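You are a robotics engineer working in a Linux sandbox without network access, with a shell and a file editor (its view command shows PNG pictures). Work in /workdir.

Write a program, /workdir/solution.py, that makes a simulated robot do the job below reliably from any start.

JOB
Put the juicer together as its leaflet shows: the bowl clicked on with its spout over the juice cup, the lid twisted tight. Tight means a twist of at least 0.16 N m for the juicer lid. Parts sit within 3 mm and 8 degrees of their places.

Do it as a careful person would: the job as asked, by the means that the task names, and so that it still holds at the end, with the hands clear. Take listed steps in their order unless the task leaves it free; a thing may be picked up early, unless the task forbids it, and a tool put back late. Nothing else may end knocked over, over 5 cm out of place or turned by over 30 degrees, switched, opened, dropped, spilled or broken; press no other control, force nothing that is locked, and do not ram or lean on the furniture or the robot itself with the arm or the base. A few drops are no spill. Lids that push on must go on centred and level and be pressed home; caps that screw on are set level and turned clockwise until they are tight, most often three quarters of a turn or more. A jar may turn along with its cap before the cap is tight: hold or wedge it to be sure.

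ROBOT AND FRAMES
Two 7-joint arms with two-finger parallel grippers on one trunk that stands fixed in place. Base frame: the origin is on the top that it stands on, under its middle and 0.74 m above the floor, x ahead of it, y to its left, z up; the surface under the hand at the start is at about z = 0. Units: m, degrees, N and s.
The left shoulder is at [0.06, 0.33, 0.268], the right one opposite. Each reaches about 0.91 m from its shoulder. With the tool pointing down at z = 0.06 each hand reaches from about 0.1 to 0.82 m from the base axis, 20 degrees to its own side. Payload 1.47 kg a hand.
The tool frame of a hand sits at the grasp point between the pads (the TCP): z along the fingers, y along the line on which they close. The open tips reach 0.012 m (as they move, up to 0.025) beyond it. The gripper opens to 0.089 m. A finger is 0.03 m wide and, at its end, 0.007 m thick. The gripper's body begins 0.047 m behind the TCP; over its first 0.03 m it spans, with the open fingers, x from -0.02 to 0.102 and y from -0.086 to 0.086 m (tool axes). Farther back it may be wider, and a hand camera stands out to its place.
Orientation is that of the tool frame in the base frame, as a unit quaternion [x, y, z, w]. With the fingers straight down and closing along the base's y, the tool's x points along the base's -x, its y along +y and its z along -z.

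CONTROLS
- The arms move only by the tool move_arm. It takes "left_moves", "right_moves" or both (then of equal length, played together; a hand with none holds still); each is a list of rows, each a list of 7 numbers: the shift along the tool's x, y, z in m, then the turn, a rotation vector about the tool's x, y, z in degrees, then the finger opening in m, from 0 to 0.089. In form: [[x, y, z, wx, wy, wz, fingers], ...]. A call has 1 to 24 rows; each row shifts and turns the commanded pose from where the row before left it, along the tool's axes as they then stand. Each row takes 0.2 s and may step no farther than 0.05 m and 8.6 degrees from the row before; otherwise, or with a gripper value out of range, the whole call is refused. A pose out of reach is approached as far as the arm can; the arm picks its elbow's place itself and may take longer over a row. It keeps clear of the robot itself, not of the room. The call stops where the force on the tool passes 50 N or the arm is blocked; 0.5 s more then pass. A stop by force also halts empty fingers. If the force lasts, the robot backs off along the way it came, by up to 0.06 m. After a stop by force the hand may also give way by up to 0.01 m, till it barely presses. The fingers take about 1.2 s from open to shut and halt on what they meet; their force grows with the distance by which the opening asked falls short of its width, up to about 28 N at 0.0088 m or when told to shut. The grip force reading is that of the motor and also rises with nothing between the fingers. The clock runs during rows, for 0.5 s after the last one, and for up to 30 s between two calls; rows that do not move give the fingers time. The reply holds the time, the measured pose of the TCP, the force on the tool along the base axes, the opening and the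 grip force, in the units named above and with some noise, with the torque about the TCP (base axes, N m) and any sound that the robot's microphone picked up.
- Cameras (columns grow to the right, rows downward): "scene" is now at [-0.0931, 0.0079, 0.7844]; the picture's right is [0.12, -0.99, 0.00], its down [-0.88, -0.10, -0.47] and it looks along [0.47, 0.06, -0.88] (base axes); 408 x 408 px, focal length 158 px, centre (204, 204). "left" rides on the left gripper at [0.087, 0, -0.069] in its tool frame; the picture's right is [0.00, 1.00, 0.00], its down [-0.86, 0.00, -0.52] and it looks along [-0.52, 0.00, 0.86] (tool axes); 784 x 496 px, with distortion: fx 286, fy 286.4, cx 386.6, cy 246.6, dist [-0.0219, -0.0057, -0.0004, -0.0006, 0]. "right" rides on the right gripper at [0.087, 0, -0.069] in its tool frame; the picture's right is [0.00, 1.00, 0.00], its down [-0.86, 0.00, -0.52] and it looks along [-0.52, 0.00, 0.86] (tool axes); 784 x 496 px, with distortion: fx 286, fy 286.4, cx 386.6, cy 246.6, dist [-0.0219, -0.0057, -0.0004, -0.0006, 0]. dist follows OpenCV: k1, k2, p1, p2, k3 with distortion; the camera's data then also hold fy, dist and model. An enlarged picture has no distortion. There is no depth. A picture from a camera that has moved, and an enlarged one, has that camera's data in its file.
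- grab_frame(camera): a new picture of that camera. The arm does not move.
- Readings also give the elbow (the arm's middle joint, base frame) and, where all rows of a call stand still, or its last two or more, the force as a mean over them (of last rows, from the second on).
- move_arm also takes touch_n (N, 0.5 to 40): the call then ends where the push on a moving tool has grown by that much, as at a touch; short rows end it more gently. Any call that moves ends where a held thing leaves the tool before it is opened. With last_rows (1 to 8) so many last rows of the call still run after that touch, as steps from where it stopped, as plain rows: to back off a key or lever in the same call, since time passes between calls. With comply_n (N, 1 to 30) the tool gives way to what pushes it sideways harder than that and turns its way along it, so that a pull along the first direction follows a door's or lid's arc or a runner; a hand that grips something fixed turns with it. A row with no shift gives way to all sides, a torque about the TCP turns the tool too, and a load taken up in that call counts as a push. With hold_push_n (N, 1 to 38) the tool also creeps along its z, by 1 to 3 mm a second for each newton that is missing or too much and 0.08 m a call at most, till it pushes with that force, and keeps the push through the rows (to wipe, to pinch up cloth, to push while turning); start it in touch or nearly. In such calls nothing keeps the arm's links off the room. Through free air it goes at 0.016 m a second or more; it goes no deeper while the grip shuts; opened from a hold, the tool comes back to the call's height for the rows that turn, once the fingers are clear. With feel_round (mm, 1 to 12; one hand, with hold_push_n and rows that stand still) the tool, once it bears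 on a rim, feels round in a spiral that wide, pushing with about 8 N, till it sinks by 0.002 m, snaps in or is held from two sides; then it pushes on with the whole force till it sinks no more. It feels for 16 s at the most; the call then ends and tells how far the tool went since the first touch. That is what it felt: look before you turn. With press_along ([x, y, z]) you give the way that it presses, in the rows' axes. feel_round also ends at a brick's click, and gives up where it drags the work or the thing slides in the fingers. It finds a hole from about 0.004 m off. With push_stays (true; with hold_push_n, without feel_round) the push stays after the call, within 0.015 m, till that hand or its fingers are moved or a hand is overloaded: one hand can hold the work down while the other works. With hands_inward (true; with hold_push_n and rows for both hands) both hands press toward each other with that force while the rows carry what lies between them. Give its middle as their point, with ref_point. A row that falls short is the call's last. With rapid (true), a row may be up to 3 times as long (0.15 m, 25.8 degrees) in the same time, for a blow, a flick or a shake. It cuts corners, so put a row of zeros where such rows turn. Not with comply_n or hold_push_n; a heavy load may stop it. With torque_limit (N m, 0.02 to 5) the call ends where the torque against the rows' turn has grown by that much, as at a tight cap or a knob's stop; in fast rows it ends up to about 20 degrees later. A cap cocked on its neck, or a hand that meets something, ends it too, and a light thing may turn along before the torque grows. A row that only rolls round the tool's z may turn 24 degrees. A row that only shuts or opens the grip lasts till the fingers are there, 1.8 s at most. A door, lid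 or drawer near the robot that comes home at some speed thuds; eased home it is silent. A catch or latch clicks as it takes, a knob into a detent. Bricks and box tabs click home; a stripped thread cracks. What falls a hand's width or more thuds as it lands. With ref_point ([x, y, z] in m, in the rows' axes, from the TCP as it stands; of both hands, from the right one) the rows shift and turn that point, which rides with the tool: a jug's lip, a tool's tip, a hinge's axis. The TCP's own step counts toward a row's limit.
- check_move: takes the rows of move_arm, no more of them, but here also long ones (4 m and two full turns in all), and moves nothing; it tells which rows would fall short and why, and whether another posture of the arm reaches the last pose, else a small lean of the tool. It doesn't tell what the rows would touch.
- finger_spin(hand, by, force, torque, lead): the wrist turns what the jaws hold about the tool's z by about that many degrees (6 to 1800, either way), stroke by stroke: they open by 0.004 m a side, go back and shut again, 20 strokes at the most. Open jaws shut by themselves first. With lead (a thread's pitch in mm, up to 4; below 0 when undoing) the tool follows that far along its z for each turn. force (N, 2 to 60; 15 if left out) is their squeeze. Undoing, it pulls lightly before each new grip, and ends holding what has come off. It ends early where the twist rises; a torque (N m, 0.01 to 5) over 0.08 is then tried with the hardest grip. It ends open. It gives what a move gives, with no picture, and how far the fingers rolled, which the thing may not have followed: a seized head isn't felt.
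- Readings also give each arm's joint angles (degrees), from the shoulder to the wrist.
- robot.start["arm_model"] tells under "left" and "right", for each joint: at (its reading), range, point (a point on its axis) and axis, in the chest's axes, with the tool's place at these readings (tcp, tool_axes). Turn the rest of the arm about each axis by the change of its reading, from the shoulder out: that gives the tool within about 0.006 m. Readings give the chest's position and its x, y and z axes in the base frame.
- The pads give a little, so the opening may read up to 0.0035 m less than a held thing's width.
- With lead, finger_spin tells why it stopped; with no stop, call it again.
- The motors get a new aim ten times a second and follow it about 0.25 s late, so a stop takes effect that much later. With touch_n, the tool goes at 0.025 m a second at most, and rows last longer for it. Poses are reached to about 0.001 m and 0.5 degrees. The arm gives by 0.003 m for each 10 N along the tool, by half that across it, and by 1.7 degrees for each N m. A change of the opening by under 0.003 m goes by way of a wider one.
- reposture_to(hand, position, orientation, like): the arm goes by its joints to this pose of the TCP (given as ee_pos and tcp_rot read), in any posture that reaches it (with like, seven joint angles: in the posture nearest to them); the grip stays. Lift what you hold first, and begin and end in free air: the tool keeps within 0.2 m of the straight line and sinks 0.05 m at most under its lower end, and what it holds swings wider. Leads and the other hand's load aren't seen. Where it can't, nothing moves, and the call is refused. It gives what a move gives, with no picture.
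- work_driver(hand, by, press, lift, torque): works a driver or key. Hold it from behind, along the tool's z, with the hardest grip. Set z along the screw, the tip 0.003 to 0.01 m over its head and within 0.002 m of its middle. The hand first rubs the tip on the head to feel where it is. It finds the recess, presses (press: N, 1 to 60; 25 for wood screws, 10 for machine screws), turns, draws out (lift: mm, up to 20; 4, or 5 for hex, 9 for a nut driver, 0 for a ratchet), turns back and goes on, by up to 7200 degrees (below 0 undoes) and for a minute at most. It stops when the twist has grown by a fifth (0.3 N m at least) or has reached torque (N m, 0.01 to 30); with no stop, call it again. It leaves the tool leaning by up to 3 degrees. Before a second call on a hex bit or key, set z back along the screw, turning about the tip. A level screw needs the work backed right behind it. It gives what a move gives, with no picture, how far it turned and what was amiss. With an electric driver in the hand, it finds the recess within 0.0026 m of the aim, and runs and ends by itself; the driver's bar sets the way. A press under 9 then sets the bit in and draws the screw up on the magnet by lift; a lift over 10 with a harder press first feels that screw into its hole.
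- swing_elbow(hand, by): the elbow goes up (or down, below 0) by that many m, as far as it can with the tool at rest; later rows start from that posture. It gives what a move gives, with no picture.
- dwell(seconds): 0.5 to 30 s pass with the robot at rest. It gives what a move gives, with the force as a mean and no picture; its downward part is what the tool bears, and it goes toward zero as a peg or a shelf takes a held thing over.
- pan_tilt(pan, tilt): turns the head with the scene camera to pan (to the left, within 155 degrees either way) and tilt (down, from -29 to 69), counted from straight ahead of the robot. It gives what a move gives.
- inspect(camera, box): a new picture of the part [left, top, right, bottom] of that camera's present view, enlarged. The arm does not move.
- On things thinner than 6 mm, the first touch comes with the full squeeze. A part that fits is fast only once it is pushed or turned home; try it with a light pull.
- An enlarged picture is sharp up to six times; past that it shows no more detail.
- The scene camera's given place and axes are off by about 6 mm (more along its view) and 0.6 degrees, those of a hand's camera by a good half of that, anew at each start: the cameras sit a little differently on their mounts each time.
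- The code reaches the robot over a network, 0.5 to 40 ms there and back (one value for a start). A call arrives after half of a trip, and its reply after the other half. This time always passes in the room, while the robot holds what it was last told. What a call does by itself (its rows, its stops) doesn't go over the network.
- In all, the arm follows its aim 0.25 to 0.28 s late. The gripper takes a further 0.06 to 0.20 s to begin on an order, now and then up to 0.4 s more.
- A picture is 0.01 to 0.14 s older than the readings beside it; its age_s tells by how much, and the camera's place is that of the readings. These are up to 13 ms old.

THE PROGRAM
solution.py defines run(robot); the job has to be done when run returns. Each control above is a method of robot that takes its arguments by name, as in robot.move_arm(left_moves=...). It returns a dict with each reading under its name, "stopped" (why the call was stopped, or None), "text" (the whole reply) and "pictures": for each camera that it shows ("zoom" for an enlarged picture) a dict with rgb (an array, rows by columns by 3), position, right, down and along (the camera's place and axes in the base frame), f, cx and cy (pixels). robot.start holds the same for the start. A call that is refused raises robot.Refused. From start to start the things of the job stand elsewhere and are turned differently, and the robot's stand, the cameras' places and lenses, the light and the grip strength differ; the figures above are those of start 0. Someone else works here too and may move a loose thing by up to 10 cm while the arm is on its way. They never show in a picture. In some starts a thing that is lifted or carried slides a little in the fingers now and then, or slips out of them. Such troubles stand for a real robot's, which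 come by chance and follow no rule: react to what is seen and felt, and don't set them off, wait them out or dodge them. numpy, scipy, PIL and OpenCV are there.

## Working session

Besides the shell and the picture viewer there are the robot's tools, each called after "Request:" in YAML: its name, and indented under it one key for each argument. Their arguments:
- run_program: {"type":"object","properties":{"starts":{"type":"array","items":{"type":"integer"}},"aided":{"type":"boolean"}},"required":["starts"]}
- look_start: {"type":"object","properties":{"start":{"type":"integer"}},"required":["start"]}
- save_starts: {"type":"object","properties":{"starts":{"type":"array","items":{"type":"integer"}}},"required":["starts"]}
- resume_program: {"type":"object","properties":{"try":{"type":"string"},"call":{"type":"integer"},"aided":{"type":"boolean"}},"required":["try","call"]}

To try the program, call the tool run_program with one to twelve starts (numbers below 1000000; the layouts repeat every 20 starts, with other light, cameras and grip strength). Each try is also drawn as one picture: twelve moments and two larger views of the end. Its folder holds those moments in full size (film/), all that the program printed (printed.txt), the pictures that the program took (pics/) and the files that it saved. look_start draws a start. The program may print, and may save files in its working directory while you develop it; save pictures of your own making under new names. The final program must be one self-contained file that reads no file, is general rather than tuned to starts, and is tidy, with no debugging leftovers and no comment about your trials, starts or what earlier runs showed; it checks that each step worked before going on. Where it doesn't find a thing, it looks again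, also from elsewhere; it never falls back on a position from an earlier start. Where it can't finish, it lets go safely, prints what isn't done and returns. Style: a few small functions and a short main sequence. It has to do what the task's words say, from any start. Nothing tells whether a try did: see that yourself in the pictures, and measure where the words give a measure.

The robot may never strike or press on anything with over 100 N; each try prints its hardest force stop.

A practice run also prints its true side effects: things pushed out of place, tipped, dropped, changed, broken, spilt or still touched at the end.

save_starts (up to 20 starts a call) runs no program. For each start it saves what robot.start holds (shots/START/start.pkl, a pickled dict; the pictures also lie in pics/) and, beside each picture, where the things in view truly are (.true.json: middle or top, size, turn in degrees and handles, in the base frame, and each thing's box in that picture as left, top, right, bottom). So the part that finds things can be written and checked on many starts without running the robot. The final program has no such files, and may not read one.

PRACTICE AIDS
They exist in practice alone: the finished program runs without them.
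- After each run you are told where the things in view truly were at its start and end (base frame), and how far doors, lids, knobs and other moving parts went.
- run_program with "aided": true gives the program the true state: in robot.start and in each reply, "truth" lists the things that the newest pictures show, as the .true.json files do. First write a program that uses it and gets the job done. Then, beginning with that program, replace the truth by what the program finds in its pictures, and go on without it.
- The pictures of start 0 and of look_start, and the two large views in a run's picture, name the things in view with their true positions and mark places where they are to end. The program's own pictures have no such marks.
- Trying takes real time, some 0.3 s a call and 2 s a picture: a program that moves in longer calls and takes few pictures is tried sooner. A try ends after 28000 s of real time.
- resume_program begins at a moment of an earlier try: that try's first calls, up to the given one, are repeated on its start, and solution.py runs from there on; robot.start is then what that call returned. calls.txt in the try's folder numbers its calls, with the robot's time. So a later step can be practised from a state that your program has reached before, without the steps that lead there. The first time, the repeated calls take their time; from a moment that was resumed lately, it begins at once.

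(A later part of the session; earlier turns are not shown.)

```bash
cd /workdir; cat src/a_geom.py src/b_parts.py
```

```text
"""Puts the juicer together in the leaflet's order, guided by the hand cameras and by touch.

Lengths are in m and angles in radians. A pose is a 4 x 4 matrix in the robot's base frame.
A part's frame lies in the middle of its foot, with z up its axis.
"""
from contextlib import suppress
from dataclasses import dataclass, replace
from functools import cached_property
from itertools import product

import cv2
import numpy as np
from scipy.ndimage import maximum_filter1d
from scipy.spatial.transform import Rotation, Slerp

DEG = np.pi / 180


class Mishap(Exception):
    """Something went wrong that another attempt can make good."""


class Trouble(Exception):
    """The job cannot be finished."""


# ---------------------------------------------------------------- poses

def pose_of(x=0.0, y=0.0, z=0.0, turn=(0.0, 0.0, 0.0)):
    """A pose, or many where arrays are given."""
    turn = Rotation.from_rotvec(np.array(turn, float)).as_matrix()
    pose = np.zeros(np.broadcast(x, y, z, turn[..., 0, 0]).shape + (4, 4))
    pose[..., :3, :3] = turn
    pose[..., 0, 3], pose[..., 1, 3], pose[..., 2, 3], pose[..., 3, 3] = x, y, z, 1
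    return pose


def spin(angle):
    return pose_of(turn=np.multiply.outer(angle, [0, 0, 1]))


def lean(angle):
    return pose_of(turn=np.multiply.outer(angle, [0, 1, 0]))


def raised(pose, by):
    return pose_of(z=by) @ pose


def backed(pose, by):
    """A tool pose drawn back along the fingers."""
    return pose @ pose_of(z=-by)


def apply(pose, points):
    return points @ pose[..., :3, :3].swapaxes(-1, -2) + pose[..., None, :3, 3]


def turn_of(pose):
    return Rotation.from_matrix(pose[:3, :3]).as_rotvec()


def yaw_of(pose):
    return np.arctan2(pose[..., 1, 0] - pose[..., 0, 1], pose[..., 0, 0] + pose[..., 1, 1])


def upright(pose):
    """The same place and heading, standing straight on the table."""
    return pose_of(*pose[:2, 3]) @ spin(yaw_of(pose))


def facing(pose, heading):
    return pose @ spin(heading - yaw_of(pose))


def tilt_of(pose):
    return np.arccos(np.clip(pose[..., 2, 2], -1, 1))


def gap(one, other):
    return np.linalg.norm(one[..., :3, 3] - other[..., :3, 3], axis=-1)


def unit(vectors):
    return vectors / (np.linalg.norm(vectors, axis=-1, keepdims=True) + 1e-12)


def ramp(values, low, high):
    return np.clip((values - low) / (high - low), 0, 1)


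def wrap(angle):
    return (angle + np.pi) % (2 * np.pi) - np.pi


def grid(*axes):
    return np.stack(np.meshgrid(*axes), -1).reshape(-1, len(axes))


def span(reach, step):
    return np.arange(-reach, reach + 1e-9, step)


inv = np.linalg.inv
DOWN = lean(np.pi)
TURNS = spin(np.arange(0, 360, 10) * DEG)
RANDOM = np.random.default_rng(0)


# ---------------------------------------------------------------- the things

@dataclass
class Shape:
    """What a thing looks like, in its own frame."""
    height: float
    bulk: list          # cylinders (x, y, radius, top) to keep clear of
    tubes: list         # opaque tubes round the axis (outer radius, inner radius, bottom, top)
    rings: list         # level circles (radius, z[, y])
    rods: list = ()     # round walls (from, to, radius, radius), seen as two straight edges
    lines: list = ()    # straight edges (from, to)
    marks: list = ()    # circles (colour, radius, z[, y[, x]]) that show the thing's colours
    lying: float = 0.0  # the tilt of its axis where it lies on its side


@dataclass
class Site:
    """A place where the fingers can close on a part."""
    z: float            # how far up the part the finger tips lie
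    width: float
    leans: tuple        # angles between the fingers and the part's axis, in degrees; 0 is from its top
    wall: float = 0.0   # how far from the axis the pads meet on a wall; 0 for a grip across the middle

    @property
    def opening(self):
        return self.width + 0.025


@dataclass
class Step:
    """Where a part goes, in the frame of the juicer's base, and how it is held."""
    seat: tuple         # the place of its foot in the end
    top: float          # height of the juicer that its foot has to pass over
    gate: float         # height of its foot at the narrowest opening on its way down
    rest: float         # height that its foot has to come down to while it is held
    sites: list         # it is put in by the first; the others serve to stand it up


BASE, LEAFLET = "juicer base", "juicer leaflet"
CUP, BOWL, CAGE, SIEVE = "juice cup", "juicing bowl", "wiper cage", "juicer sieve"
AUGER, LID, PUSHER = "auger", "juicer lid", "pusher"

SEARCH_ORDER = LEAFLET, BASE, LID, CAGE, CUP, AUGER, BOWL, SIEVE, PUSHER

CARD_FRONT, CARD_RIDGE, CARD_BACK, CARD_SIDE, CARD_HEIGHT = -0.0965, 0.049, 0.0965, 0.21, 0.263
CARD = [(CARD_FRONT, CARD_SIDE, 0), (CARD_RIDGE, CARD_SIDE, CARD_HEIGHT),
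        (CARD_RIDGE, -CARD_SIDE, CARD_HEIGHT), (CARD_FRONT, -CARD_SIDE, 0)]

PLATE = [(0.0354, -0.06, 0.0082), (0.0354, -0.1354, 0.0082), (-0.0354, -0.1354, 0.0082), (-0.0354, -0.06, 0.0082)]

# The bowl's spout and handle, as rods (from, to, radius).
FITTINGS = [((0, -0.063, 0.0188), (0, -0.087, 0.0172), 0.009), ((0.082, 0, 0.03), (0.082, 0, 0.05), 0.006),
            ((0.06, 0, 0.064), (0.077, 0, 0.0585), 0.006), ((0.06, 0, 0.016), (0.077, 0, 0.0215), 0.006),
            ((0.055, 0, 0.015), (0.055, 0, 0.062), 0.007), ((0, -0.087, 0.0172), (0, -0.097, 0.0115), 0.009)]

SHAPES = {
    LEAFLET: Shape(
        CARD_HEIGHT, [], tubes=[], rings=[], lines=[(CARD[i - 1], CARD[i]) for i in range(4)],
        marks=[("white", 0, CARD_HEIGHT * t, y, CARD_FRONT + t * (CARD_RIDGE - CARD_FRONT))
               for t in (0.1, 0.5, 0.9) for y in (-0.19, 0, 0.19)]),
    BASE: Shape(
        0.131, [(0, 0, 0.063, 0.106), (0, 0, 0.007, 0.131), (0, -0.1, 0.045, 0.013)],
        tubes=[(0.063, 0, 0, 0.016), (0.061, 0, 0, 0.06), (0.0585, 0, 0, 0.09), (0.0566, 0.052, 0, 0.1035), (0.0566, 0, 0, 0.1)],
        rings=[(0.0566, 0.1053), (0.0546, 0.1053), (0.0526, 0.1038), (0.0521, 0.1006), (0.0047, 0.131), (0.0061, 0.1298),
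               (0.063, 0.0155), (0.0293, 0.0128, -0.1), (0.0317, 0.013, -0.1)],
        lines=list(zip(PLATE, PLATE[1:])),
        marks=[("green", 0.045, 0.105), ("green", 0.063, 0.03), ("green", 0.028, 0.013, -0.1), ("green", 0.015, 0.01, -0.1)]),
    CUP: Shape(
        0.066, [(0, 0, 0.027, 0.066)],
        tubes=[(0.027, 0, 0, 0.065)],
        rings=[(0.027, 0.066), (0.024, 0.066), (0.027, 0.001)],
        rods=[((0, 0, 0), (0, 0, 0.066), 0.027, 0.027)],
        marks=[("yellow", 0.027, 0.02), ("yellow", 0.027, 0.045), ("yellow", 0.02, 0.066), ("yellow", 0.02, 0)],
        lying=90 * DEG),
    BOWL: Shape(
        0.085, [(0, 0, 0.053, 0.085), (0.062, 0, 0.011, 0.075), (0.079, 0, 0.011, 0.075),
                (0, -0.065, 0.014, 0.035), (0, -0.088, 0.012, 0.03)],
        tubes=[(0.052, 0.049, 0, 0.085), (0.052, 0.007, 0, 0.003)],
        rings=[(0.052, 0.085), (0.049, 0.085), (0.052, 0.0), (0.049, 0.004), (0.007, 0.003)],
        rods=[((0, 0, 0), (0, 0, 0.085), 0.052, 0.052), *((*ends, radius, radius) for *ends, radius in FITTINGS[:3])],
        marks=[("dark", 0.03, 0.004), ("dark", 0.003, 0.019, -0.07), ("dark", 0.003, 0.015, -0.086),
               ("dark", 0.002, 0.062, 0, 0.068), ("dark", 0.002, 0.04, 0, 0.082)],
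        lying=90 * DEG),
    CAGE: Shape(
        0.076, [(0, 0, 0.048, 0.076)],
        tubes=[(0.048, 0.0445, 0.065, 0.076), (0.048, 0.0445, 0, 0.008)],
        rings=[(radius, z) for radius in (0.048, 0.0445) for z in (0.001, 0.008, 0.065, 0.076)],
        marks=[("orange", radius, z) for radius in (0.048, 0.0445) for z in (0.004, 0.07)],
        lying=90 * DEG),
    SIEVE: Shape(
        0.078, [(0, 0, 0.0435, 0.078)],
        tubes=[(0.0435, 0.04, 0.069, 0.078), (0.030, 0.026, 0, 0.008), (0.031, 0.028, 0.012, 0.025),
               (0.035, 0.0315, 0.03, 0.045), (0.039, 0.0355, 0.05, 0.064)],
        rings=[(0.0435, 0.078), (0.040, 0.078), (0.0435, 0.069), (0.0403, 0.069), (0.030, 0.0), (0.026, 0.0), (0.0268, 0.009)],
        rods=[((0, 0, 0.006), (0, 0, 0.069), 0.029, 0.0415)],
        marks=[("dark", 0.0435, 0.073), ("dark", 0.04, 0.073), ("dark", 0.030, 0.003), ("dark", 0.026, 0.003)],
        lying=79 * DEG),
    AUGER: Shape(
        0.078, [(0, 0, 0.027, 0.065), (0, 0, 0.009, 0.078)],
        tubes=[(0.020, 0, 0, 0.064), (0.027, 0, 0.052, 0.057), (0.009, 0, 0, 0.0765)],
        rings=[(0.0079, 0.078), (0.009, 0.0768), (0.020, 0.0643), (0.027, 0.0575), (0.0212, 0.0)],
        rods=[((0, 0, 0.064), (0, 0, 0.078), 0.009, 0.009), ((0, 0, 0), (0, 0, 0.056), 0.0215, 0.0265)],
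        marks=[("brown", 0.023, 0.061), ("brown", 0.024, 0.035), ("brown", 0.022, 0.015), ("brown", 0.015, 0)],
        lying=84 * DEG),
    LID: Shape(
        0.074, [(0, 0, 0.056, 0.016), (0, 0, 0.023, 0.074)],
        tubes=[(0.056, 0, 0, 0.0135), (0.023, 0, 0, 0.073)],
        rings=[(0.023, 0.074), (0.020, 0.0735), (0.056, 0.0145), (0.056, 0.0)],
        rods=[((0, 0, 0.016), (0, 0, 0.074), 0.023, 0.023)],
        marks=[("green", 0.05, 0.015), ("green", 0.035, 0.015), ("green", 0.023, 0.06), ("green", 0.048, 0)],
        lying=119 * DEG),
    PUSHER: Shape(
        0.076, [(0, 0, 0.0245, 0.076)],
        tubes=[(0.019, 0, 0.002, 0.06), (0.0245, 0, 0.0605, 0.073)],
        rings=[(0.0245, 0.073), (0.0215, 0.076), (0.0245, 0.0605), (0.019, 0.002)],
        rods=[((0, 0, 0), (0, 0, 0.06), 0.019, 0.019), ((0, 0, 0.06), (0, 0, 0.073), 0.0245, 0.0245)],
        marks=[("dark", 0.018, 0.076), ("dark", 0.019, 0.04), ("dark", 0.019, 0.015), ("dark", 0.013, 0)],
        lying=85 * DEG),
}

STRAIGHT, SLANTED, FROM_FOOT = (0, 10), (30, 40, 50, 60, 75, 90), (110, 125, 135, 150)
RIM, FOOT_RIM = (35, 45, 55), (125, 135, 145)

STEPS = {
    CUP: Step((0, -0.1, 0.009), 0.013, 0.013, 0.009,
              [Site(0.044, 0.053, STRAIGHT), Site(0.035, 0.053, SLANTED + FROM_FOOT)]),
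    BOWL: Step((0, 0, 0.100), 0.131, 0.131, 0.100,
               [Site(0.060, 0.0055, STRAIGHT, 0.0492), Site(0.063, 0.007, RIM, 0.0492)]),
    CAGE: Step((0, 0, 0.104), 0.185, 0.185, 0.135,
               [Site(0.062, 0.006, STRAIGHT, 0.0452), Site(0.059, 0.006, RIM, 0.0452), Site(0.016, 0.006, FOOT_RIM, 0.0452)]),
    SIEVE: Step((0, 0, 0.104), 0.185, 0.185, 0.135,
                [Site(0.065, 0.006, STRAIGHT, 0.0407), Site(0.062, 0.006, RIM, 0.0407), Site(0.013, 0.007, FOOT_RIM, 0.028)]),
    AUGER: Step((0, 0, 0.104), 0.185, 0.131, 0.104,
                [Site(0.067, 0.0175, STRAIGHT), Site(0.05, 0.052, SLANTED), Site(0.02, 0.047, FROM_FOOT)]),
    LID: Step((0, 0, 0.173), 0.185, 0.185, 0.177,
              [Site(0.039, 0.046, STRAIGHT), Site(0.052, 0.046, SLANTED), Site(0.010, 0.005, FOOT_RIM, 0.0545)]),
    PUSHER: Step((0, 0, 0.187), 0.247, 0.247, 0.187,
                 [Site(0.062, 0.048, STRAIGHT), Site(0.066, 0.048, SLANTED), Site(0.018, 0.038, FROM_FOOT)]),
}


def crown(name):
    """What shows of a part once it is in the juicer."""
    shape = SHAPES[name]
    if name not in (CAGE, AUGER, PUSHER):
        return shape
    return replace(shape, rods=(), rings=[ring for ring in shape.rings if ring[1] > 0.055],
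                   marks=[mark for mark in shape.marks if mark[2] > 0.055])


def held(name):
    """What shows of a part in the fingers, where the bowl's clear wall hides nothing."""
    shape = SHAPES[name]
    return replace(shape, tubes=shape.tubes[1:]) if name == BOWL else shape


def hull(name):
    """Points round a thing, in its own frame."""
    if name == LEAFLET:
        return np.array([*CARD, (CARD_BACK, CARD_SIDE, 0), (CARD_BACK, -CARD_SIDE, 0)])
    around = [(np.cos(angle), np.sin(angle)) for angle in np.arange(0, 360, 20) * DEG]
    points = [(radius * c, radius * s, z) for radius, _, *ends in SHAPES[name].tubes for z in ends for c, s in around]
    points += [(x + radius * c, y + radius * s, z)
               for x, y, radius, top in SHAPES[name].bulk if x or y for z in (0, top) for c, s in around[::3]]
    return np.array(points)
```

```bash
cd /workdir; cat src/dev.py src/dev2.py; cat lg.sh sm.sh ed.py lib.sh dev.sh; W=170 bash lg.sh runs/034_start67 | tail -60
```

```text
# ================= dev
import pickle, sys, time, traceback
np.set_printoptions(precision=4, suppress=True, linewidth=200)
LOG = []; META = []; TRUTH = {}
def log(*a):
    with open('log.txt', 'a') as f: print(*a, file=f)
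def tpose(t):
    a = np.radians(t['yaw']); off = {BOWL: [-0.0185, 0.0235], BASE: [0, 0.0365]}.get(t['name'], [0, 0])
    return pose_of(*t['centre'][:2], t['foot_top_z'][0]) @ spin(a) @ pose_of(*off)
def fmt(T):
    return '(%.1f %.1f %.1f y%.0f t%.1f)' % (*T[:3, 3] * 1000, yaw_of(T) / DEG, tilt_of(T) / DEG)
def ftr(n):
    t = TRUTH.get(n)
    return 'T(%.1f %.1f %.0f y%.0f t%s)' % (*tpose(t)[:3, 3] * 1000, t['yaw'], t['tilt']) if t else 'T?'
def stack():
    return [f.name for f in traceback.extract_stack() if f.filename == __file__ or 'solution' in f.filename]
class Proxy:
    def __init__(s, r):
        s.r = r; s.start = r.start; s.Refused = r.Refused; s.n = 0; s.last = r.start; s.upd(r.start)
    def upd(s, r):
        for t in r.get('truth') or []:
            if 'yaw' in t:
                o = TRUTH.get(t['name'])
                if o and t['name'] != CTX.get('load') and np.linalg.norm(np.subtract(o['centre'], t['centre'])) > .004 and t['name'] not in CTX.get('mounted', []): log('  MOVED', t['name'], o['centre'], t['centre'], t['tilt'])
                TRUTH[t['name']] = t
    def __getattr__(s, name):
        def call(**k):
            r = getattr(s.r, name)(**k); s.n += 1; s.upd(r)
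            st = '>'.join(x for x in stack() if x not in ('run', 'call', 'stack', 'move', 'mount', '<lambda>', 'real_run', 'wrapped', '<genexpr>', 'deliver', 'attempt', 'get_bearings', 'send'))
            if name in ('move_arm', 'swing_elbow', 'reposture_to'):
                s.last = r
                h = k.get('hand') or ('left' if 'left_moves' in k else 'right')
                T = pose_of(*r[h + '_ee_pos'], Rotation.from_quat(r[h + '_tcp_rot']).as_rotvec())
                J = r[h + '_joint angles']
                log(s.n, '%.0fs' % r['time_s'], h[0], st, fmt(T @ DOWN), 'F', r[h + '_force'], 'Tz', r[h + '_wrist_torque'][2], 'w%.1f' % (r[h + '_grip_width'] * 1000),
                    'J', *np.round(J).astype(int), 'Ez%.2f' % r[h + '_elbow'][2], ('STOP ' + r['stopped'][14:110]) if r['stopped'] else '', ('HEARD %s' % r['heard']) if r.get('heard') else '')
            elif name == 'inspect':
                h = k['camera']; m = dict(n=s.n, stack=st, cam=h, box=k['box'], truth=dict(TRUTH), pic={a: b for a, b in r['pictures']['zoom'].items() if a != 'rgb'}, **CTX)
                if h != 'scene': m.update(tcp=s.last[h + '_ee_pos'], rot=s.last[h + '_tcp_rot'], w=s.last[h + '_grip_width'])
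                META.append(m); pickle.dump(META, open('meta.pkl', 'wb'))
                if r.get('heard'): log(s.n, 'HEARD', r['heard'])
            return r
        return call
CTX = {}
real_run = run
def run(robot):
    try:
        p = Proxy(robot); real_run(p); p.grab_frame(camera='scene'); p.grab_frame(camera='left'); p.grab_frame(camera='right')
        if BASE in TRUTH:
            B = tpose(TRUTH[BASE]); o = []
            for n in STEPS:
                t = TRUTH[n]; d = (tpose(t)[:3, 3] - (B @ pose_of(*STEPS[n].seat))[:3, 3]) * 1000
                o.append('%s %.1f/%.0f t%d%s' % (n[-4:], np.hypot(*d[:2]), d[2], t['tilt'], ' dy%.0f' % (wrap((t['yaw'] - TRUTH[BASE]['yaw']) * DEG) / DEG) if n == BOWL else ''))
            log('END', *o)
    except Exception: log(traceback.format_exc()); print(traceback.format_exc()[-600:])
def wrapm(cls, name, after):
    real = getattr(cls, name) if cls else globals()[name]
    def wrapped(*a, **k):
        t = time.process_time(); SH.clear()
        try: r = real(*a, **k)
        except (Mishap, Trouble) as e:
            log('  FAIL', name, e, SH[-3:], max(SH, default=0)); raise
        after(r, *a); 
        if time.process_time() - t > 8: log('  SLOW', name, '%.0fs' % (time.process_time() - t))
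        return r
    wrapped.__name__ = name
    if cls: setattr(cls, name, wrapped)
    else: globals()[name] = wrapped
SH = []
real_fit = fit
def fit(*a, **k):
    r = real_fit(*a, **k); SH.append(round(float(r[1]), 2)); return r
def err(n, T):
    t = TRUTH.get(n)
    if not t: return 'T?'
    if n == LEAFLET: return 'd %.0f' % (1000 * np.linalg.norm(T[:2, 3] - t['centre'][:2]))
    if n in (BASE, BOWL): d = T[:3, 3] - tpose(t)[:3, 3]
    else: d = (T @ pose_of(z=SHAPES[n].height / 2))[:3, 3] - t['centre']
    return 'd(%.1f %.1f %.1f)%s%s Tt%s' % (*d * 1000, ' dy%.1f' % (wrap(yaw_of(T) - t['yaw'] * DEG) / DEG) if n in (BASE, BOWL) else '', ' !!' if np.linalg.norm(d) > .003 else '', t['tilt'])
def ctx(name, get):
    real = getattr(Scene, name)
    def wrapped(s, arm, *a):
        n = get(s, arm, *a); CTX.update(name=n, mount=arm.mount.copy(), things=dict(s.things), mounted=list(s.mounted), grip=arm.grip, site=arm.site and vars(arm.site))
        return real(s, arm, *a)
    setattr(Scene, name, wrapped)
ctx('size_up', lambda s, arm, h: s.guide); ctx('sight', lambda s, arm, n: n); ctx('see_load', lambda s, arm, *a: arm.load); ctx('see_on_juicer', lambda s, arm, n, a: n)
real_cand = Scene.candidates
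def candidates(s, n, v, reach):
    for r in real_cand(s, n, v, reach):
        if not (reach == 0 and r[1] > SURE_SCORE): log('  FIND', n, reach, '%.2f' % r[1], fmt(r[0]), err(n, r[0]))
        CTX.update(name=n, mounts=[a.mount.copy() for a in s.arms], things=dict(s.things), recognised=list(s.recognised), cand=r[0])
        yield r
Scene.candidates = candidates
wrapm(Scene, 'examine', lambda r, s, n, p, st: log('    EXAM', n, '%.2f' % r[1], fmt(r[0]), err(n, r[0])))
wrapm(Scene, 'sight', lambda r, s, arm, n: log('  SIGHT', n, fmt(r[1]), err(n, r[1]), max(SH), len(SH)))
wrapm(Scene, 'calibrate', lambda r, s, arm: log('  CAL', arm.side, (arm.mount * [1e3, 1e3, 1e3, 57, 57, 57]).round(2), err(BASE, s.things[BASE])))
wrapm(Scene, 'see_load', lambda r, s, arm, *o: log('  LOAD', arm.load, fmt(arm.load_pose), err(arm.load, arm.load_pose), max(SH), len(SH), 'slid %.1f' % (1000 * gap(arm.load_pose, arm.pose @ inv(CTX['grip'])))))
wrapm(Scene, 'see_juicer', lambda r, s, v: log('  JUICER', r, err(BASE, s.things[BASE]), max(SH), len(SH)))
wrapm(Scene, 'see_on_juicer', lambda r, s, arm, n, a: log('  ON', n, r is not None and (fmt(inv(s.seat(n)) @ r), err(n, r), bool(is_seated(s, n, r))), SH[-1:], max(SH), len(SH)))
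wrapm(None, 'plan', lambda r, s, n, f: CTX.update(load=n) or log('PLAN', n, r[0].side, STEPS[n].sites.index(r[1]), fmt(s.things[n]), 'lean %.0f' % (tilt_of(r[2] @ DOWN) / DEG)))
real_print = print
def print(*a, **k):
    if not k: log('PRINT', *a)
    real_print(*a, **k)
sed -E 's/ J [-0-9 ]+Ez[0-9.]+//; s/STOP +[0-9]* \((left|right) hand\): the force on the tool changed.* (HEARD.*)/TOUCH \2/; s/STOP +[0-9]* \((left|right) hand\): the force on the tool changed.*/TOUCH/; s/juicer |juicing |wiper |juice //g' $1/log.txt | cut -c1-${W:-190}
for d in "$@"; do echo "== $d"; W=${W:-150} bash lg.sh $d | grep -E "PRINT|FAIL|MOVED|HEARD pop|HEARD thud|STOP|END|Error|SLOW|(LOAD|ON|CAL|JUICER).*!!|JUICER False|FIND.*t[0-9][0-9]|FIND.* 0\.17 |PLAN.* [12] \(|ON .*False" | grep -vE "is in place|held thing le" | head -${N:-30}; done
D='src/d_find.py'; A='src/e_arm.py'; J='src/f_job.py'; B='src/b_parts.py'; C='src/c_vision.py'; G='src/a_geom.py'; Z='src/z_main.py'
def sub(path, old, new, count=1):
    s=open(path).read()
    assert s.count(old)>=1,(path,old)
    open(path,'w').write(s.replace(old,new,count))
def between(path, start, end, new):
    s=open(path).read(); i=s.index(start); j=s.index(end,i) if end else len(s)
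    open(path,'w').write(s[:i]+new+s[j:])
cat src/a_geom.py src/b_parts.py src/c_vision.py src/d_find.py src/e_arm.py src/f_job.py src/z_main.py > core.py
bash lib.sh; cat core.py src/dev.py src/dev2.py > solution.py
  FIND sieve None 0.19 (-25.7 -20.9 81.2 y-81 t180.0) d(-190.7 -182.9 -119.8) !! Tt33
  FIND sieve None 0.19 (220.6 176.2 32.4 y163 t27.5) d(55.6 32.2 -95.0) !! Tt33
464 762s l survey>overview>park>travel (432.5 461.8 418.3 y180 t7.8) F [0.3, 0.8, -0.5] Tz -0.04 w22.1  
465 764s r survey>overview>park>travel (433.8 -303.4 418.0 y-180 t7.6) F [0.0, -0.3, -0.7] Tz 0.02 w31.0  
466 764s r survey>overview>park>travel (429.0 -297.4 419.6 y-180 t8.1) F [0.1, 0.1, 0.3] Tz -0.04 w31.0  
468 766s l survey>overview>park>travel (329.3 578.5 419.8 y-180 t9.9) F [-0.2, -0.6, -0.3] Tz -0.03 w22.1  
470 767s r survey>overview>park>travel (326.1 -416.9 417.6 y-180 t9.3) F [-0.2, 0.7, -0.3] Tz -0.02 w31.0  
471 768s r survey>overview>park>travel (329.9 -420.1 420.6 y179 t10.3) F [0.2, 0.8, 0.7] Tz -0.03 w31.0  
  FIND bowl 0 0.25 (150.8 145.0 99.4 y106 t0.0) d(-14.6 -10.5 42.4) dy-13.2 !! Tt33
    EXAM bowl 0.33 (145.9 145.9 100.0 y105 t0.0) d(-19.5 -9.5 43.0) dy-14.2 !! Tt33
  FIND auger 0 0.37 (548.4 -291.3 72.5 y-74 t149.6) d(24.7 3.3 -0.1) !! Tt0
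    EXAM auger 0.00 (553.8 -290.2 73.8 y156 t149.6) d(30.2 4.5 1.1) !! Tt0
  FIND sieve 0 0.14 (139.1 135.8 133.8 y-177 t0.3) d(-25.8 -26.1 10.8) !! Tt33
  FIND bowl 0.17 0.25 (154.7 146.3 100.3 y109 t0.0) d(-10.7 -9.1 43.3) dy-9.9 !! Tt33
    EXAM bowl 0.32 (147.3 146.2 101.1 y105 t0.0) d(-18.1 -9.2 44.1) dy-13.9 !! Tt33
  FIND auger 0.17 0.35 (558.1 -295.1 1.4 y-33 t0.0) d(17.1 8.9 1.4) !! Tt0
    EXAM auger 0.00 (569.3 -301.7 2.0 y93 t0.0) d(28.3 2.3 2.0) !! Tt0
  FIND auger 0.17 0.31 (531.5 -287.1 23.8 y53 t84.0) d(26.6 2.5 -11.2) !! Tt0
    EXAM auger 0.00 (565.6 -290.8 2.0 y108 t0.0) d(24.6 13.2 2.0) !! Tt0
  FIND auger 0.17 0.19 (547.3 -293.3 76.9 y111 t180.0) d(6.3 10.7 -1.1) !! Tt0
  FIND auger 0.17 0.37 (538.2 -285.4 29.3 y-31 t99.8) d(31.8 1.9 -16.3) !! Tt0
    EXAM auger 0.00 (589.5 -307.7 2.0 y-113 t0.0) d(48.5 -3.7 2.0) !! Tt0
  FIND sieve 0.17 0.20 (29.7 -5.4 0.7 y45 t0.0) d(-135.3 -167.4 -122.3) !! Tt33
  FIND sieve 0.17 0.23 (57.4 -5.1 31.3 y75 t79.0) d(-144.7 -176.6 -123.2) !! Tt33
    EXAM sieve 0.26 (35.3 -8.8 1.8 y-132 t0.0) d(-129.7 -170.8 -121.2) !! Tt33
  FIND sieve 0.17 0.20 (23.9 -13.1 79.4 y-72 t180.0) d(-141.1 -175.1 -121.6) !! Tt33
  FIND sieve 0.17 0.18 (26.4 -2.1 75.1 y115 t151.3) d(-147.6 -180.6 -121.1) !! Tt33
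  FIND bowl None 0.26 (155.2 146.9 100.5 y108 t0.0) d(-10.3 -8.5 43.5) dy-11.2 !! Tt33
    EXAM bowl 0.32 (148.8 150.7 99.0 y101 t0.0) d(-16.6 -4.7 42.0) dy-17.9 !! Tt33
  FIND auger None 0.34 (558.0 -295.4 0.7 y33 t0.0) d(17.0 8.6 0.7) !! Tt0
    EXAM auger 0.00 (575.1 -293.4 2.0 y-146 t0.0) d(34.1 10.6 2.0) !! Tt0
  FIND auger None 0.28 (533.9 -285.9 23.1 y-19 t84.0) d(28.9 3.7 -11.8) !! Tt0
    EXAM auger 0.00 (571.5 -319.5 2.0 y24 t0.0) d(30.5 -15.5 2.0) !! Tt0
  FIND auger None 0.21 (549.0 -295.3 77.1 y0 t180.0) d(8.0 8.7 -0.9) !! Tt0
    EXAM auger 0.00 (559.3 -279.9 2.0 y-109 t0.0) d(18.3 24.1 2.0) !! Tt0
  FIND auger None 0.36 (533.4 -283.4 32.4 y-170 t96.4) d(27.1 3.4 -11.0) !! Tt0
    EXAM auger 0.00 (557.3 -307.2 2.0 y-40 t0.0) d(16.3 -3.2 2.0) !! Tt0
  FIND sieve None 0.20 (34.2 -11.1 1.2 y-55 t0.0) d(-130.8 -173.1 -121.8) !! Tt33
    EXAM sieve 0.25 (65.2 7.2 30.6 y152 t79.0) d(-132.6 -174.6 -124.0) !! Tt33
  FIND sieve None 0.23 (59.4 0.2 30.2 y-142 t79.0) d(-142.0 -173.7 -124.3) !! Tt33
    EXAM sieve 0.27 (65.9 3.1 30.2 y157 t79.0) d(-133.5 -175.8 -124.4) !! Tt33
  FIND sieve None 0.20 (24.9 -12.2 79.8 y0 t180.0) d(-140.1 -174.2 -121.2) !! Tt33
  FIND sieve None 0.14 (70.4 34.6 84.9 y45 t128.4) d(-117.3 -147.9 -101.3) !! Tt33
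501 826s l survey>park>travel (427.4 459.7 421.1 y180 t8.2) F [0.2, 0.4, 0.9] Tz -0.01 w22.1  
502 828s r survey>park>travel (431.0 -300.9 420.3 y-180 t7.6) F [0.0, 0.1, 0.4] Tz -0.02 w31.0  
503 832s l check>see_on_juicer>travel (160.3 127.0 269.6 y119 t0.1) F [0.7, -0.5, 0.2] Tz -0.02 w22.1  
504 832s l check>see_on_juicer>travel>lift_elbow (160.2 127.1 269.3 y119 t0.1) F [-0.2, -0.4, -0.2] Tz -0.03 w22.1  
505 833s l check>see_on_juicer>travel (161.6 128.0 250.8 y119 t0.1) F [0.5, 0.5, -0.2] Tz -0.01 w22.1  
  JUICER True d(-0.6 2.3 0.0) dy-4.7 Tt0 0.46 3
  ON sieve False [0.44] 0.46 6
507 836s l check>see_on_juicer>travel (163.4 128.6 261.9 y119 t0.1) F [-0.2, -0.5, -0.6] Tz 0.02 w22.1  
508 836s l check>see_on_juicer>travel (160.0 132.9 261.5 y119 t0.1) F [0.1, 0.0, -0.3] Tz -0.02 w22.1  
509 837s l check>see_on_juicer>travel (159.1 132.6 251.0 y119 t0.3) F [0.0, -1.1, 0.2] Tz 0.0 w22.1  
  JUICER True d(-0.4 2.1 0.0) dy-4.7 Tt0 0.43 3
  ON sieve False [0.39] 0.46 6
PRINT Not done: sieve, auger, lid, pusher, as the sieve cannot be found
511 840s l withdraw>park>travel (158.4 131.4 262.2 y119 t0.1) F [0.1, -0.1, -0.2] Tz 0.03 w22.1  
512 843s l withdraw>park>travel (429.4 460.1 420.1 y180 t8.1) F [0.0, -0.2, 0.7] Tz 0.01 w22.1  
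513 844s l withdraw>park>travel>lift_elbow (429.0 459.6 420.0 y180 t8.1) F [0.1, 0.7, -0.3] Tz 0.01 w22.1  
END  cup 0.5/0 t0 bowl 25.7/-43 t33 dy65 cage 30.1/-7 t33 ieve 32.0/-5 t33 uger 578.2/-104 t0  lid 332.3/-169 t0 sher 340.3/-183 t0
```

```bash
cd /workdir; grep -n "PLAN juicer sieve" runs/034_start67/log.txt | head; grep -E "nudge|ON juicer sieve" runs/034_start67/log.txt | cut -c1-200 | head -50
```

```text
140:PLAN juicer sieve right 0 (319.6 -425.2 2.1 y-85 t0.0) lean 0
201:PLAN juicer sieve left 0 (174.2 119.9 109.1 y49 t9.8) lean 10
226:PLAN juicer sieve left 0 (267.3 345.3 10.7 y170 t0.9) lean 0
252:PLAN juicer sieve left 0 (273.4 352.0 10.4 y156 t0.3) lean 0
281:PLAN juicer sieve left 0 (266.6 344.7 17.1 y170 t0.1) lean 0
306:PLAN juicer sieve left 0 (262.1 350.7 2.7 y61 t0.0) lean 0
  ON juicer sieve ('(-0.2 -18.1 7.5 y-0 t14.6)', 'd(-1.2 -0.4 0.2) Tt13', False) [0.6] 0.75 6
159 280s r check>nudge>travel (163.6 131.1 249.8 y-39 t0.3) F [1.2, -0.4, 0.1] Tz -0.01 w0.0 J 38 0 39 113 0 67 -63 Ez0.56  
160 280s r check>nudge>travel (163.4 129.0 230.6 y-40 t0.3) F [-0.4, -0.2, 0.4] Tz 0.0 w0.0 J 38 0 40 116 0 64 -63 Ez0.56  
161 284s r check>nudge (164.2 130.7 167.6 y-40 t0.3) F [0.6, -0.8, 0.3] Tz 0.02 w0.0 J 38 6 39 122 -4 53 -60 Ez0.56  
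162 285s r check>nudge (155.7 137.9 166.0 y-40 t0.2) F [-0.3, -0.1, 0.3] Tz 0.03 w0.0 J 40 7 40 121 -5 53 -58 Ez0.56  
163 286s r check>nudge (163.9 129.9 165.6 y-39 t0.5) F [0.2, -0.8, 0.2] Tz -0.03 w0.0 J 39 5 40 123 -5 53 -60 Ez0.55  
164 287s r check>nudge (163.2 133.7 230.3 y-39 t0.0) F [-0.4, -0.5, 0.0] Tz 0.04 w30.8 J 38 1 40 115 -1 64 -62 Ez0.56  
  ON juicer sieve ('(0.8 -16.0 5.9 y-0 t11.4)', 'd(0.3 -0.2 -0.9) Tt12', False) [0.71] 0.73 6
166 290s r check>nudge>travel (164.2 132.5 247.9 y-39 t0.1) F [0.6, 0.5, 0.1] Tz -0.01 w0.1 J 38 0 40 114 0 66 -63 Ez0.56  
167 291s r check>nudge>travel (165.6 129.0 248.8 y-43 t0.1) F [-0.4, -0.1, -0.1] Tz -0.01 w0.1 J 38 -1 39 114 0 66 -60 Ez0.56  
168 292s r check>nudge>travel (164.3 129.4 227.2 y-43 t0.1) F [-1.0, 0.2, -0.6] Tz 0.02 w0.1 J 38 1 40 116 0 63 -60 Ez0.56  
169 295s r check>nudge (162.9 128.5 166.5 y-43 t0.1) F [-0.1, 0.1, -0.8] Tz 0.0 w0.1 J 39 5 40 123 -4 54 -56 Ez0.55  
170 296s r check>nudge (154.5 137.1 167.3 y-43 t0.1) F [-0.7, -0.1, -0.1] Tz 0.01 w0.1 J 40 7 40 121 -6 54 -54 Ez0.55  
171 297s r check>nudge (164.0 129.5 165.8 y-43 t0.1) F [0.1, 0.3, 0.0] Tz -0.03 w0.1 J 38 6 40 122 -4 53 -56 Ez0.56  
172 298s r check>nudge (167.8 132.1 228.3 y-43 t0.1) F [0.5, -0.7, -0.2] Tz 0.0 w30.6 J 38 1 40 116 -1 63 -59 Ez0.56  
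  ON juicer sieve ('(0.1 -14.3 4.8 y-0 t9.3)', 'd(0.9 -0.7 -0.7) Tt11', False) [0.88] 0.88 6
174 301s r check>nudge>travel (166.8 132.1 248.3 y-43 t0.1) F [-0.7, 0.0, 1.3] Tz 0.01 w0.0 J 38 0 40 113 0 66 -60 Ez0.56  
175 302s r check>nudge>travel (163.0 129.5 248.9 y-44 t0.1) F [0.4, -0.2, -0.4] Tz 0.04 w0.0 J 38 -1 40 114 0 66 -59 Ez0.56  
176 302s r check>nudge>travel (163.7 128.9 227.5 y-44 t0.1) F [-0.1, -0.1, -0.6] Tz 0.0 w0.0 J 38 0 40 117 0 63 -58 Ez0.56  
177 306s r check>nudge (161.9 129.2 166.0 y-44 t0.1) F [-0.4, -0.5, -0.3] Tz -0.03 w0.0 J 38 6 40 123 -4 53 -55 Ez0.56  
178 307s r check>nudge (153.9 136.8 168.0 y-44 t0.1) F [0.4, -0.3, 0.7] Tz 0.01 w0.0 J 39 7 40 121 -5 54 -53 Ez0.56  
179 308s r check>nudge (165.9 130.4 165.7 y-44 t0.1) F [-0.5, 0.0, -0.3] Tz 0.0 w0.0 J 38 6 40 122 -5 53 -55 Ez0.55  
180 309s r check>nudge (165.7 130.7 225.7 y-44 t0.0) F [-0.2, 0.1, -0.3] Tz 0.01 w30.9 J 38 1 40 116 -1 63 -58 Ez0.56  
  ON juicer sieve ('(-0.7 -14.2 5.1 y-0 t9.8)', 'd(-0.2 -1.1 -0.5) Tt10', False) [0.66] 0.72 6
182 312s r check>nudge>travel (165.8 129.4 251.8 y-44 t0.1) F [0.0, -0.2, 0.1] Tz 0.02 w0.1 J 37 -1 40 114 0 67 -59 Ez0.56  
183 313s r check>nudge>travel (163.6 130.9 247.8 y-49 t0.1) F [-0.2, -0.4, 0.4] Tz 0.01 w0.1 J 38 0 40 114 0 66 -54 Ez0.56  
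184 313s r check>nudge>travel (161.9 129.8 228.0 y-49 t0.4) F [0.1, 0.6, 1.2] Tz 0.02 w0.1 J 38 0 40 117 0 63 -54 Ez0.56  
185 316s r check>nudge (161.6 130.2 165.2 y-49 t0.3) F [-0.6, 0.2, -1.1] Tz -0.02 w0.1 J 38 6 40 123 -4 53 -50 Ez0.55  
186 318s r check>nudge (154.9 137.8 164.8 y-49 t0.3) F [0.7, 1.0, -0.3] Tz -0.02 w0.1 J 39 7 40 121 -6 53 -49 Ez0.55  
187 319s r check>nudge (163.8 129.3 167.0 y-49 t0.2) F [0.3, 0.4, -0.2] Tz 0.02 w0.1 J 38 6 40 122 -4 54 -50 Ez0.56  
188 320s r check>nudge (163.8 127.2 229.0 y-49 t0.2) F [0.0, -0.1, -0.4] Tz -0.03 w31.0 J 37 0 40 117 0 64 -54 Ez0.56  
  ON juicer sieve False [0.41] 0.47 6
  ON juicer sieve False [0.44] 0.45 6
  ON juicer sieve False [0.44] 0.46 6
  ON juicer sieve False [0.39] 0.46 6
```

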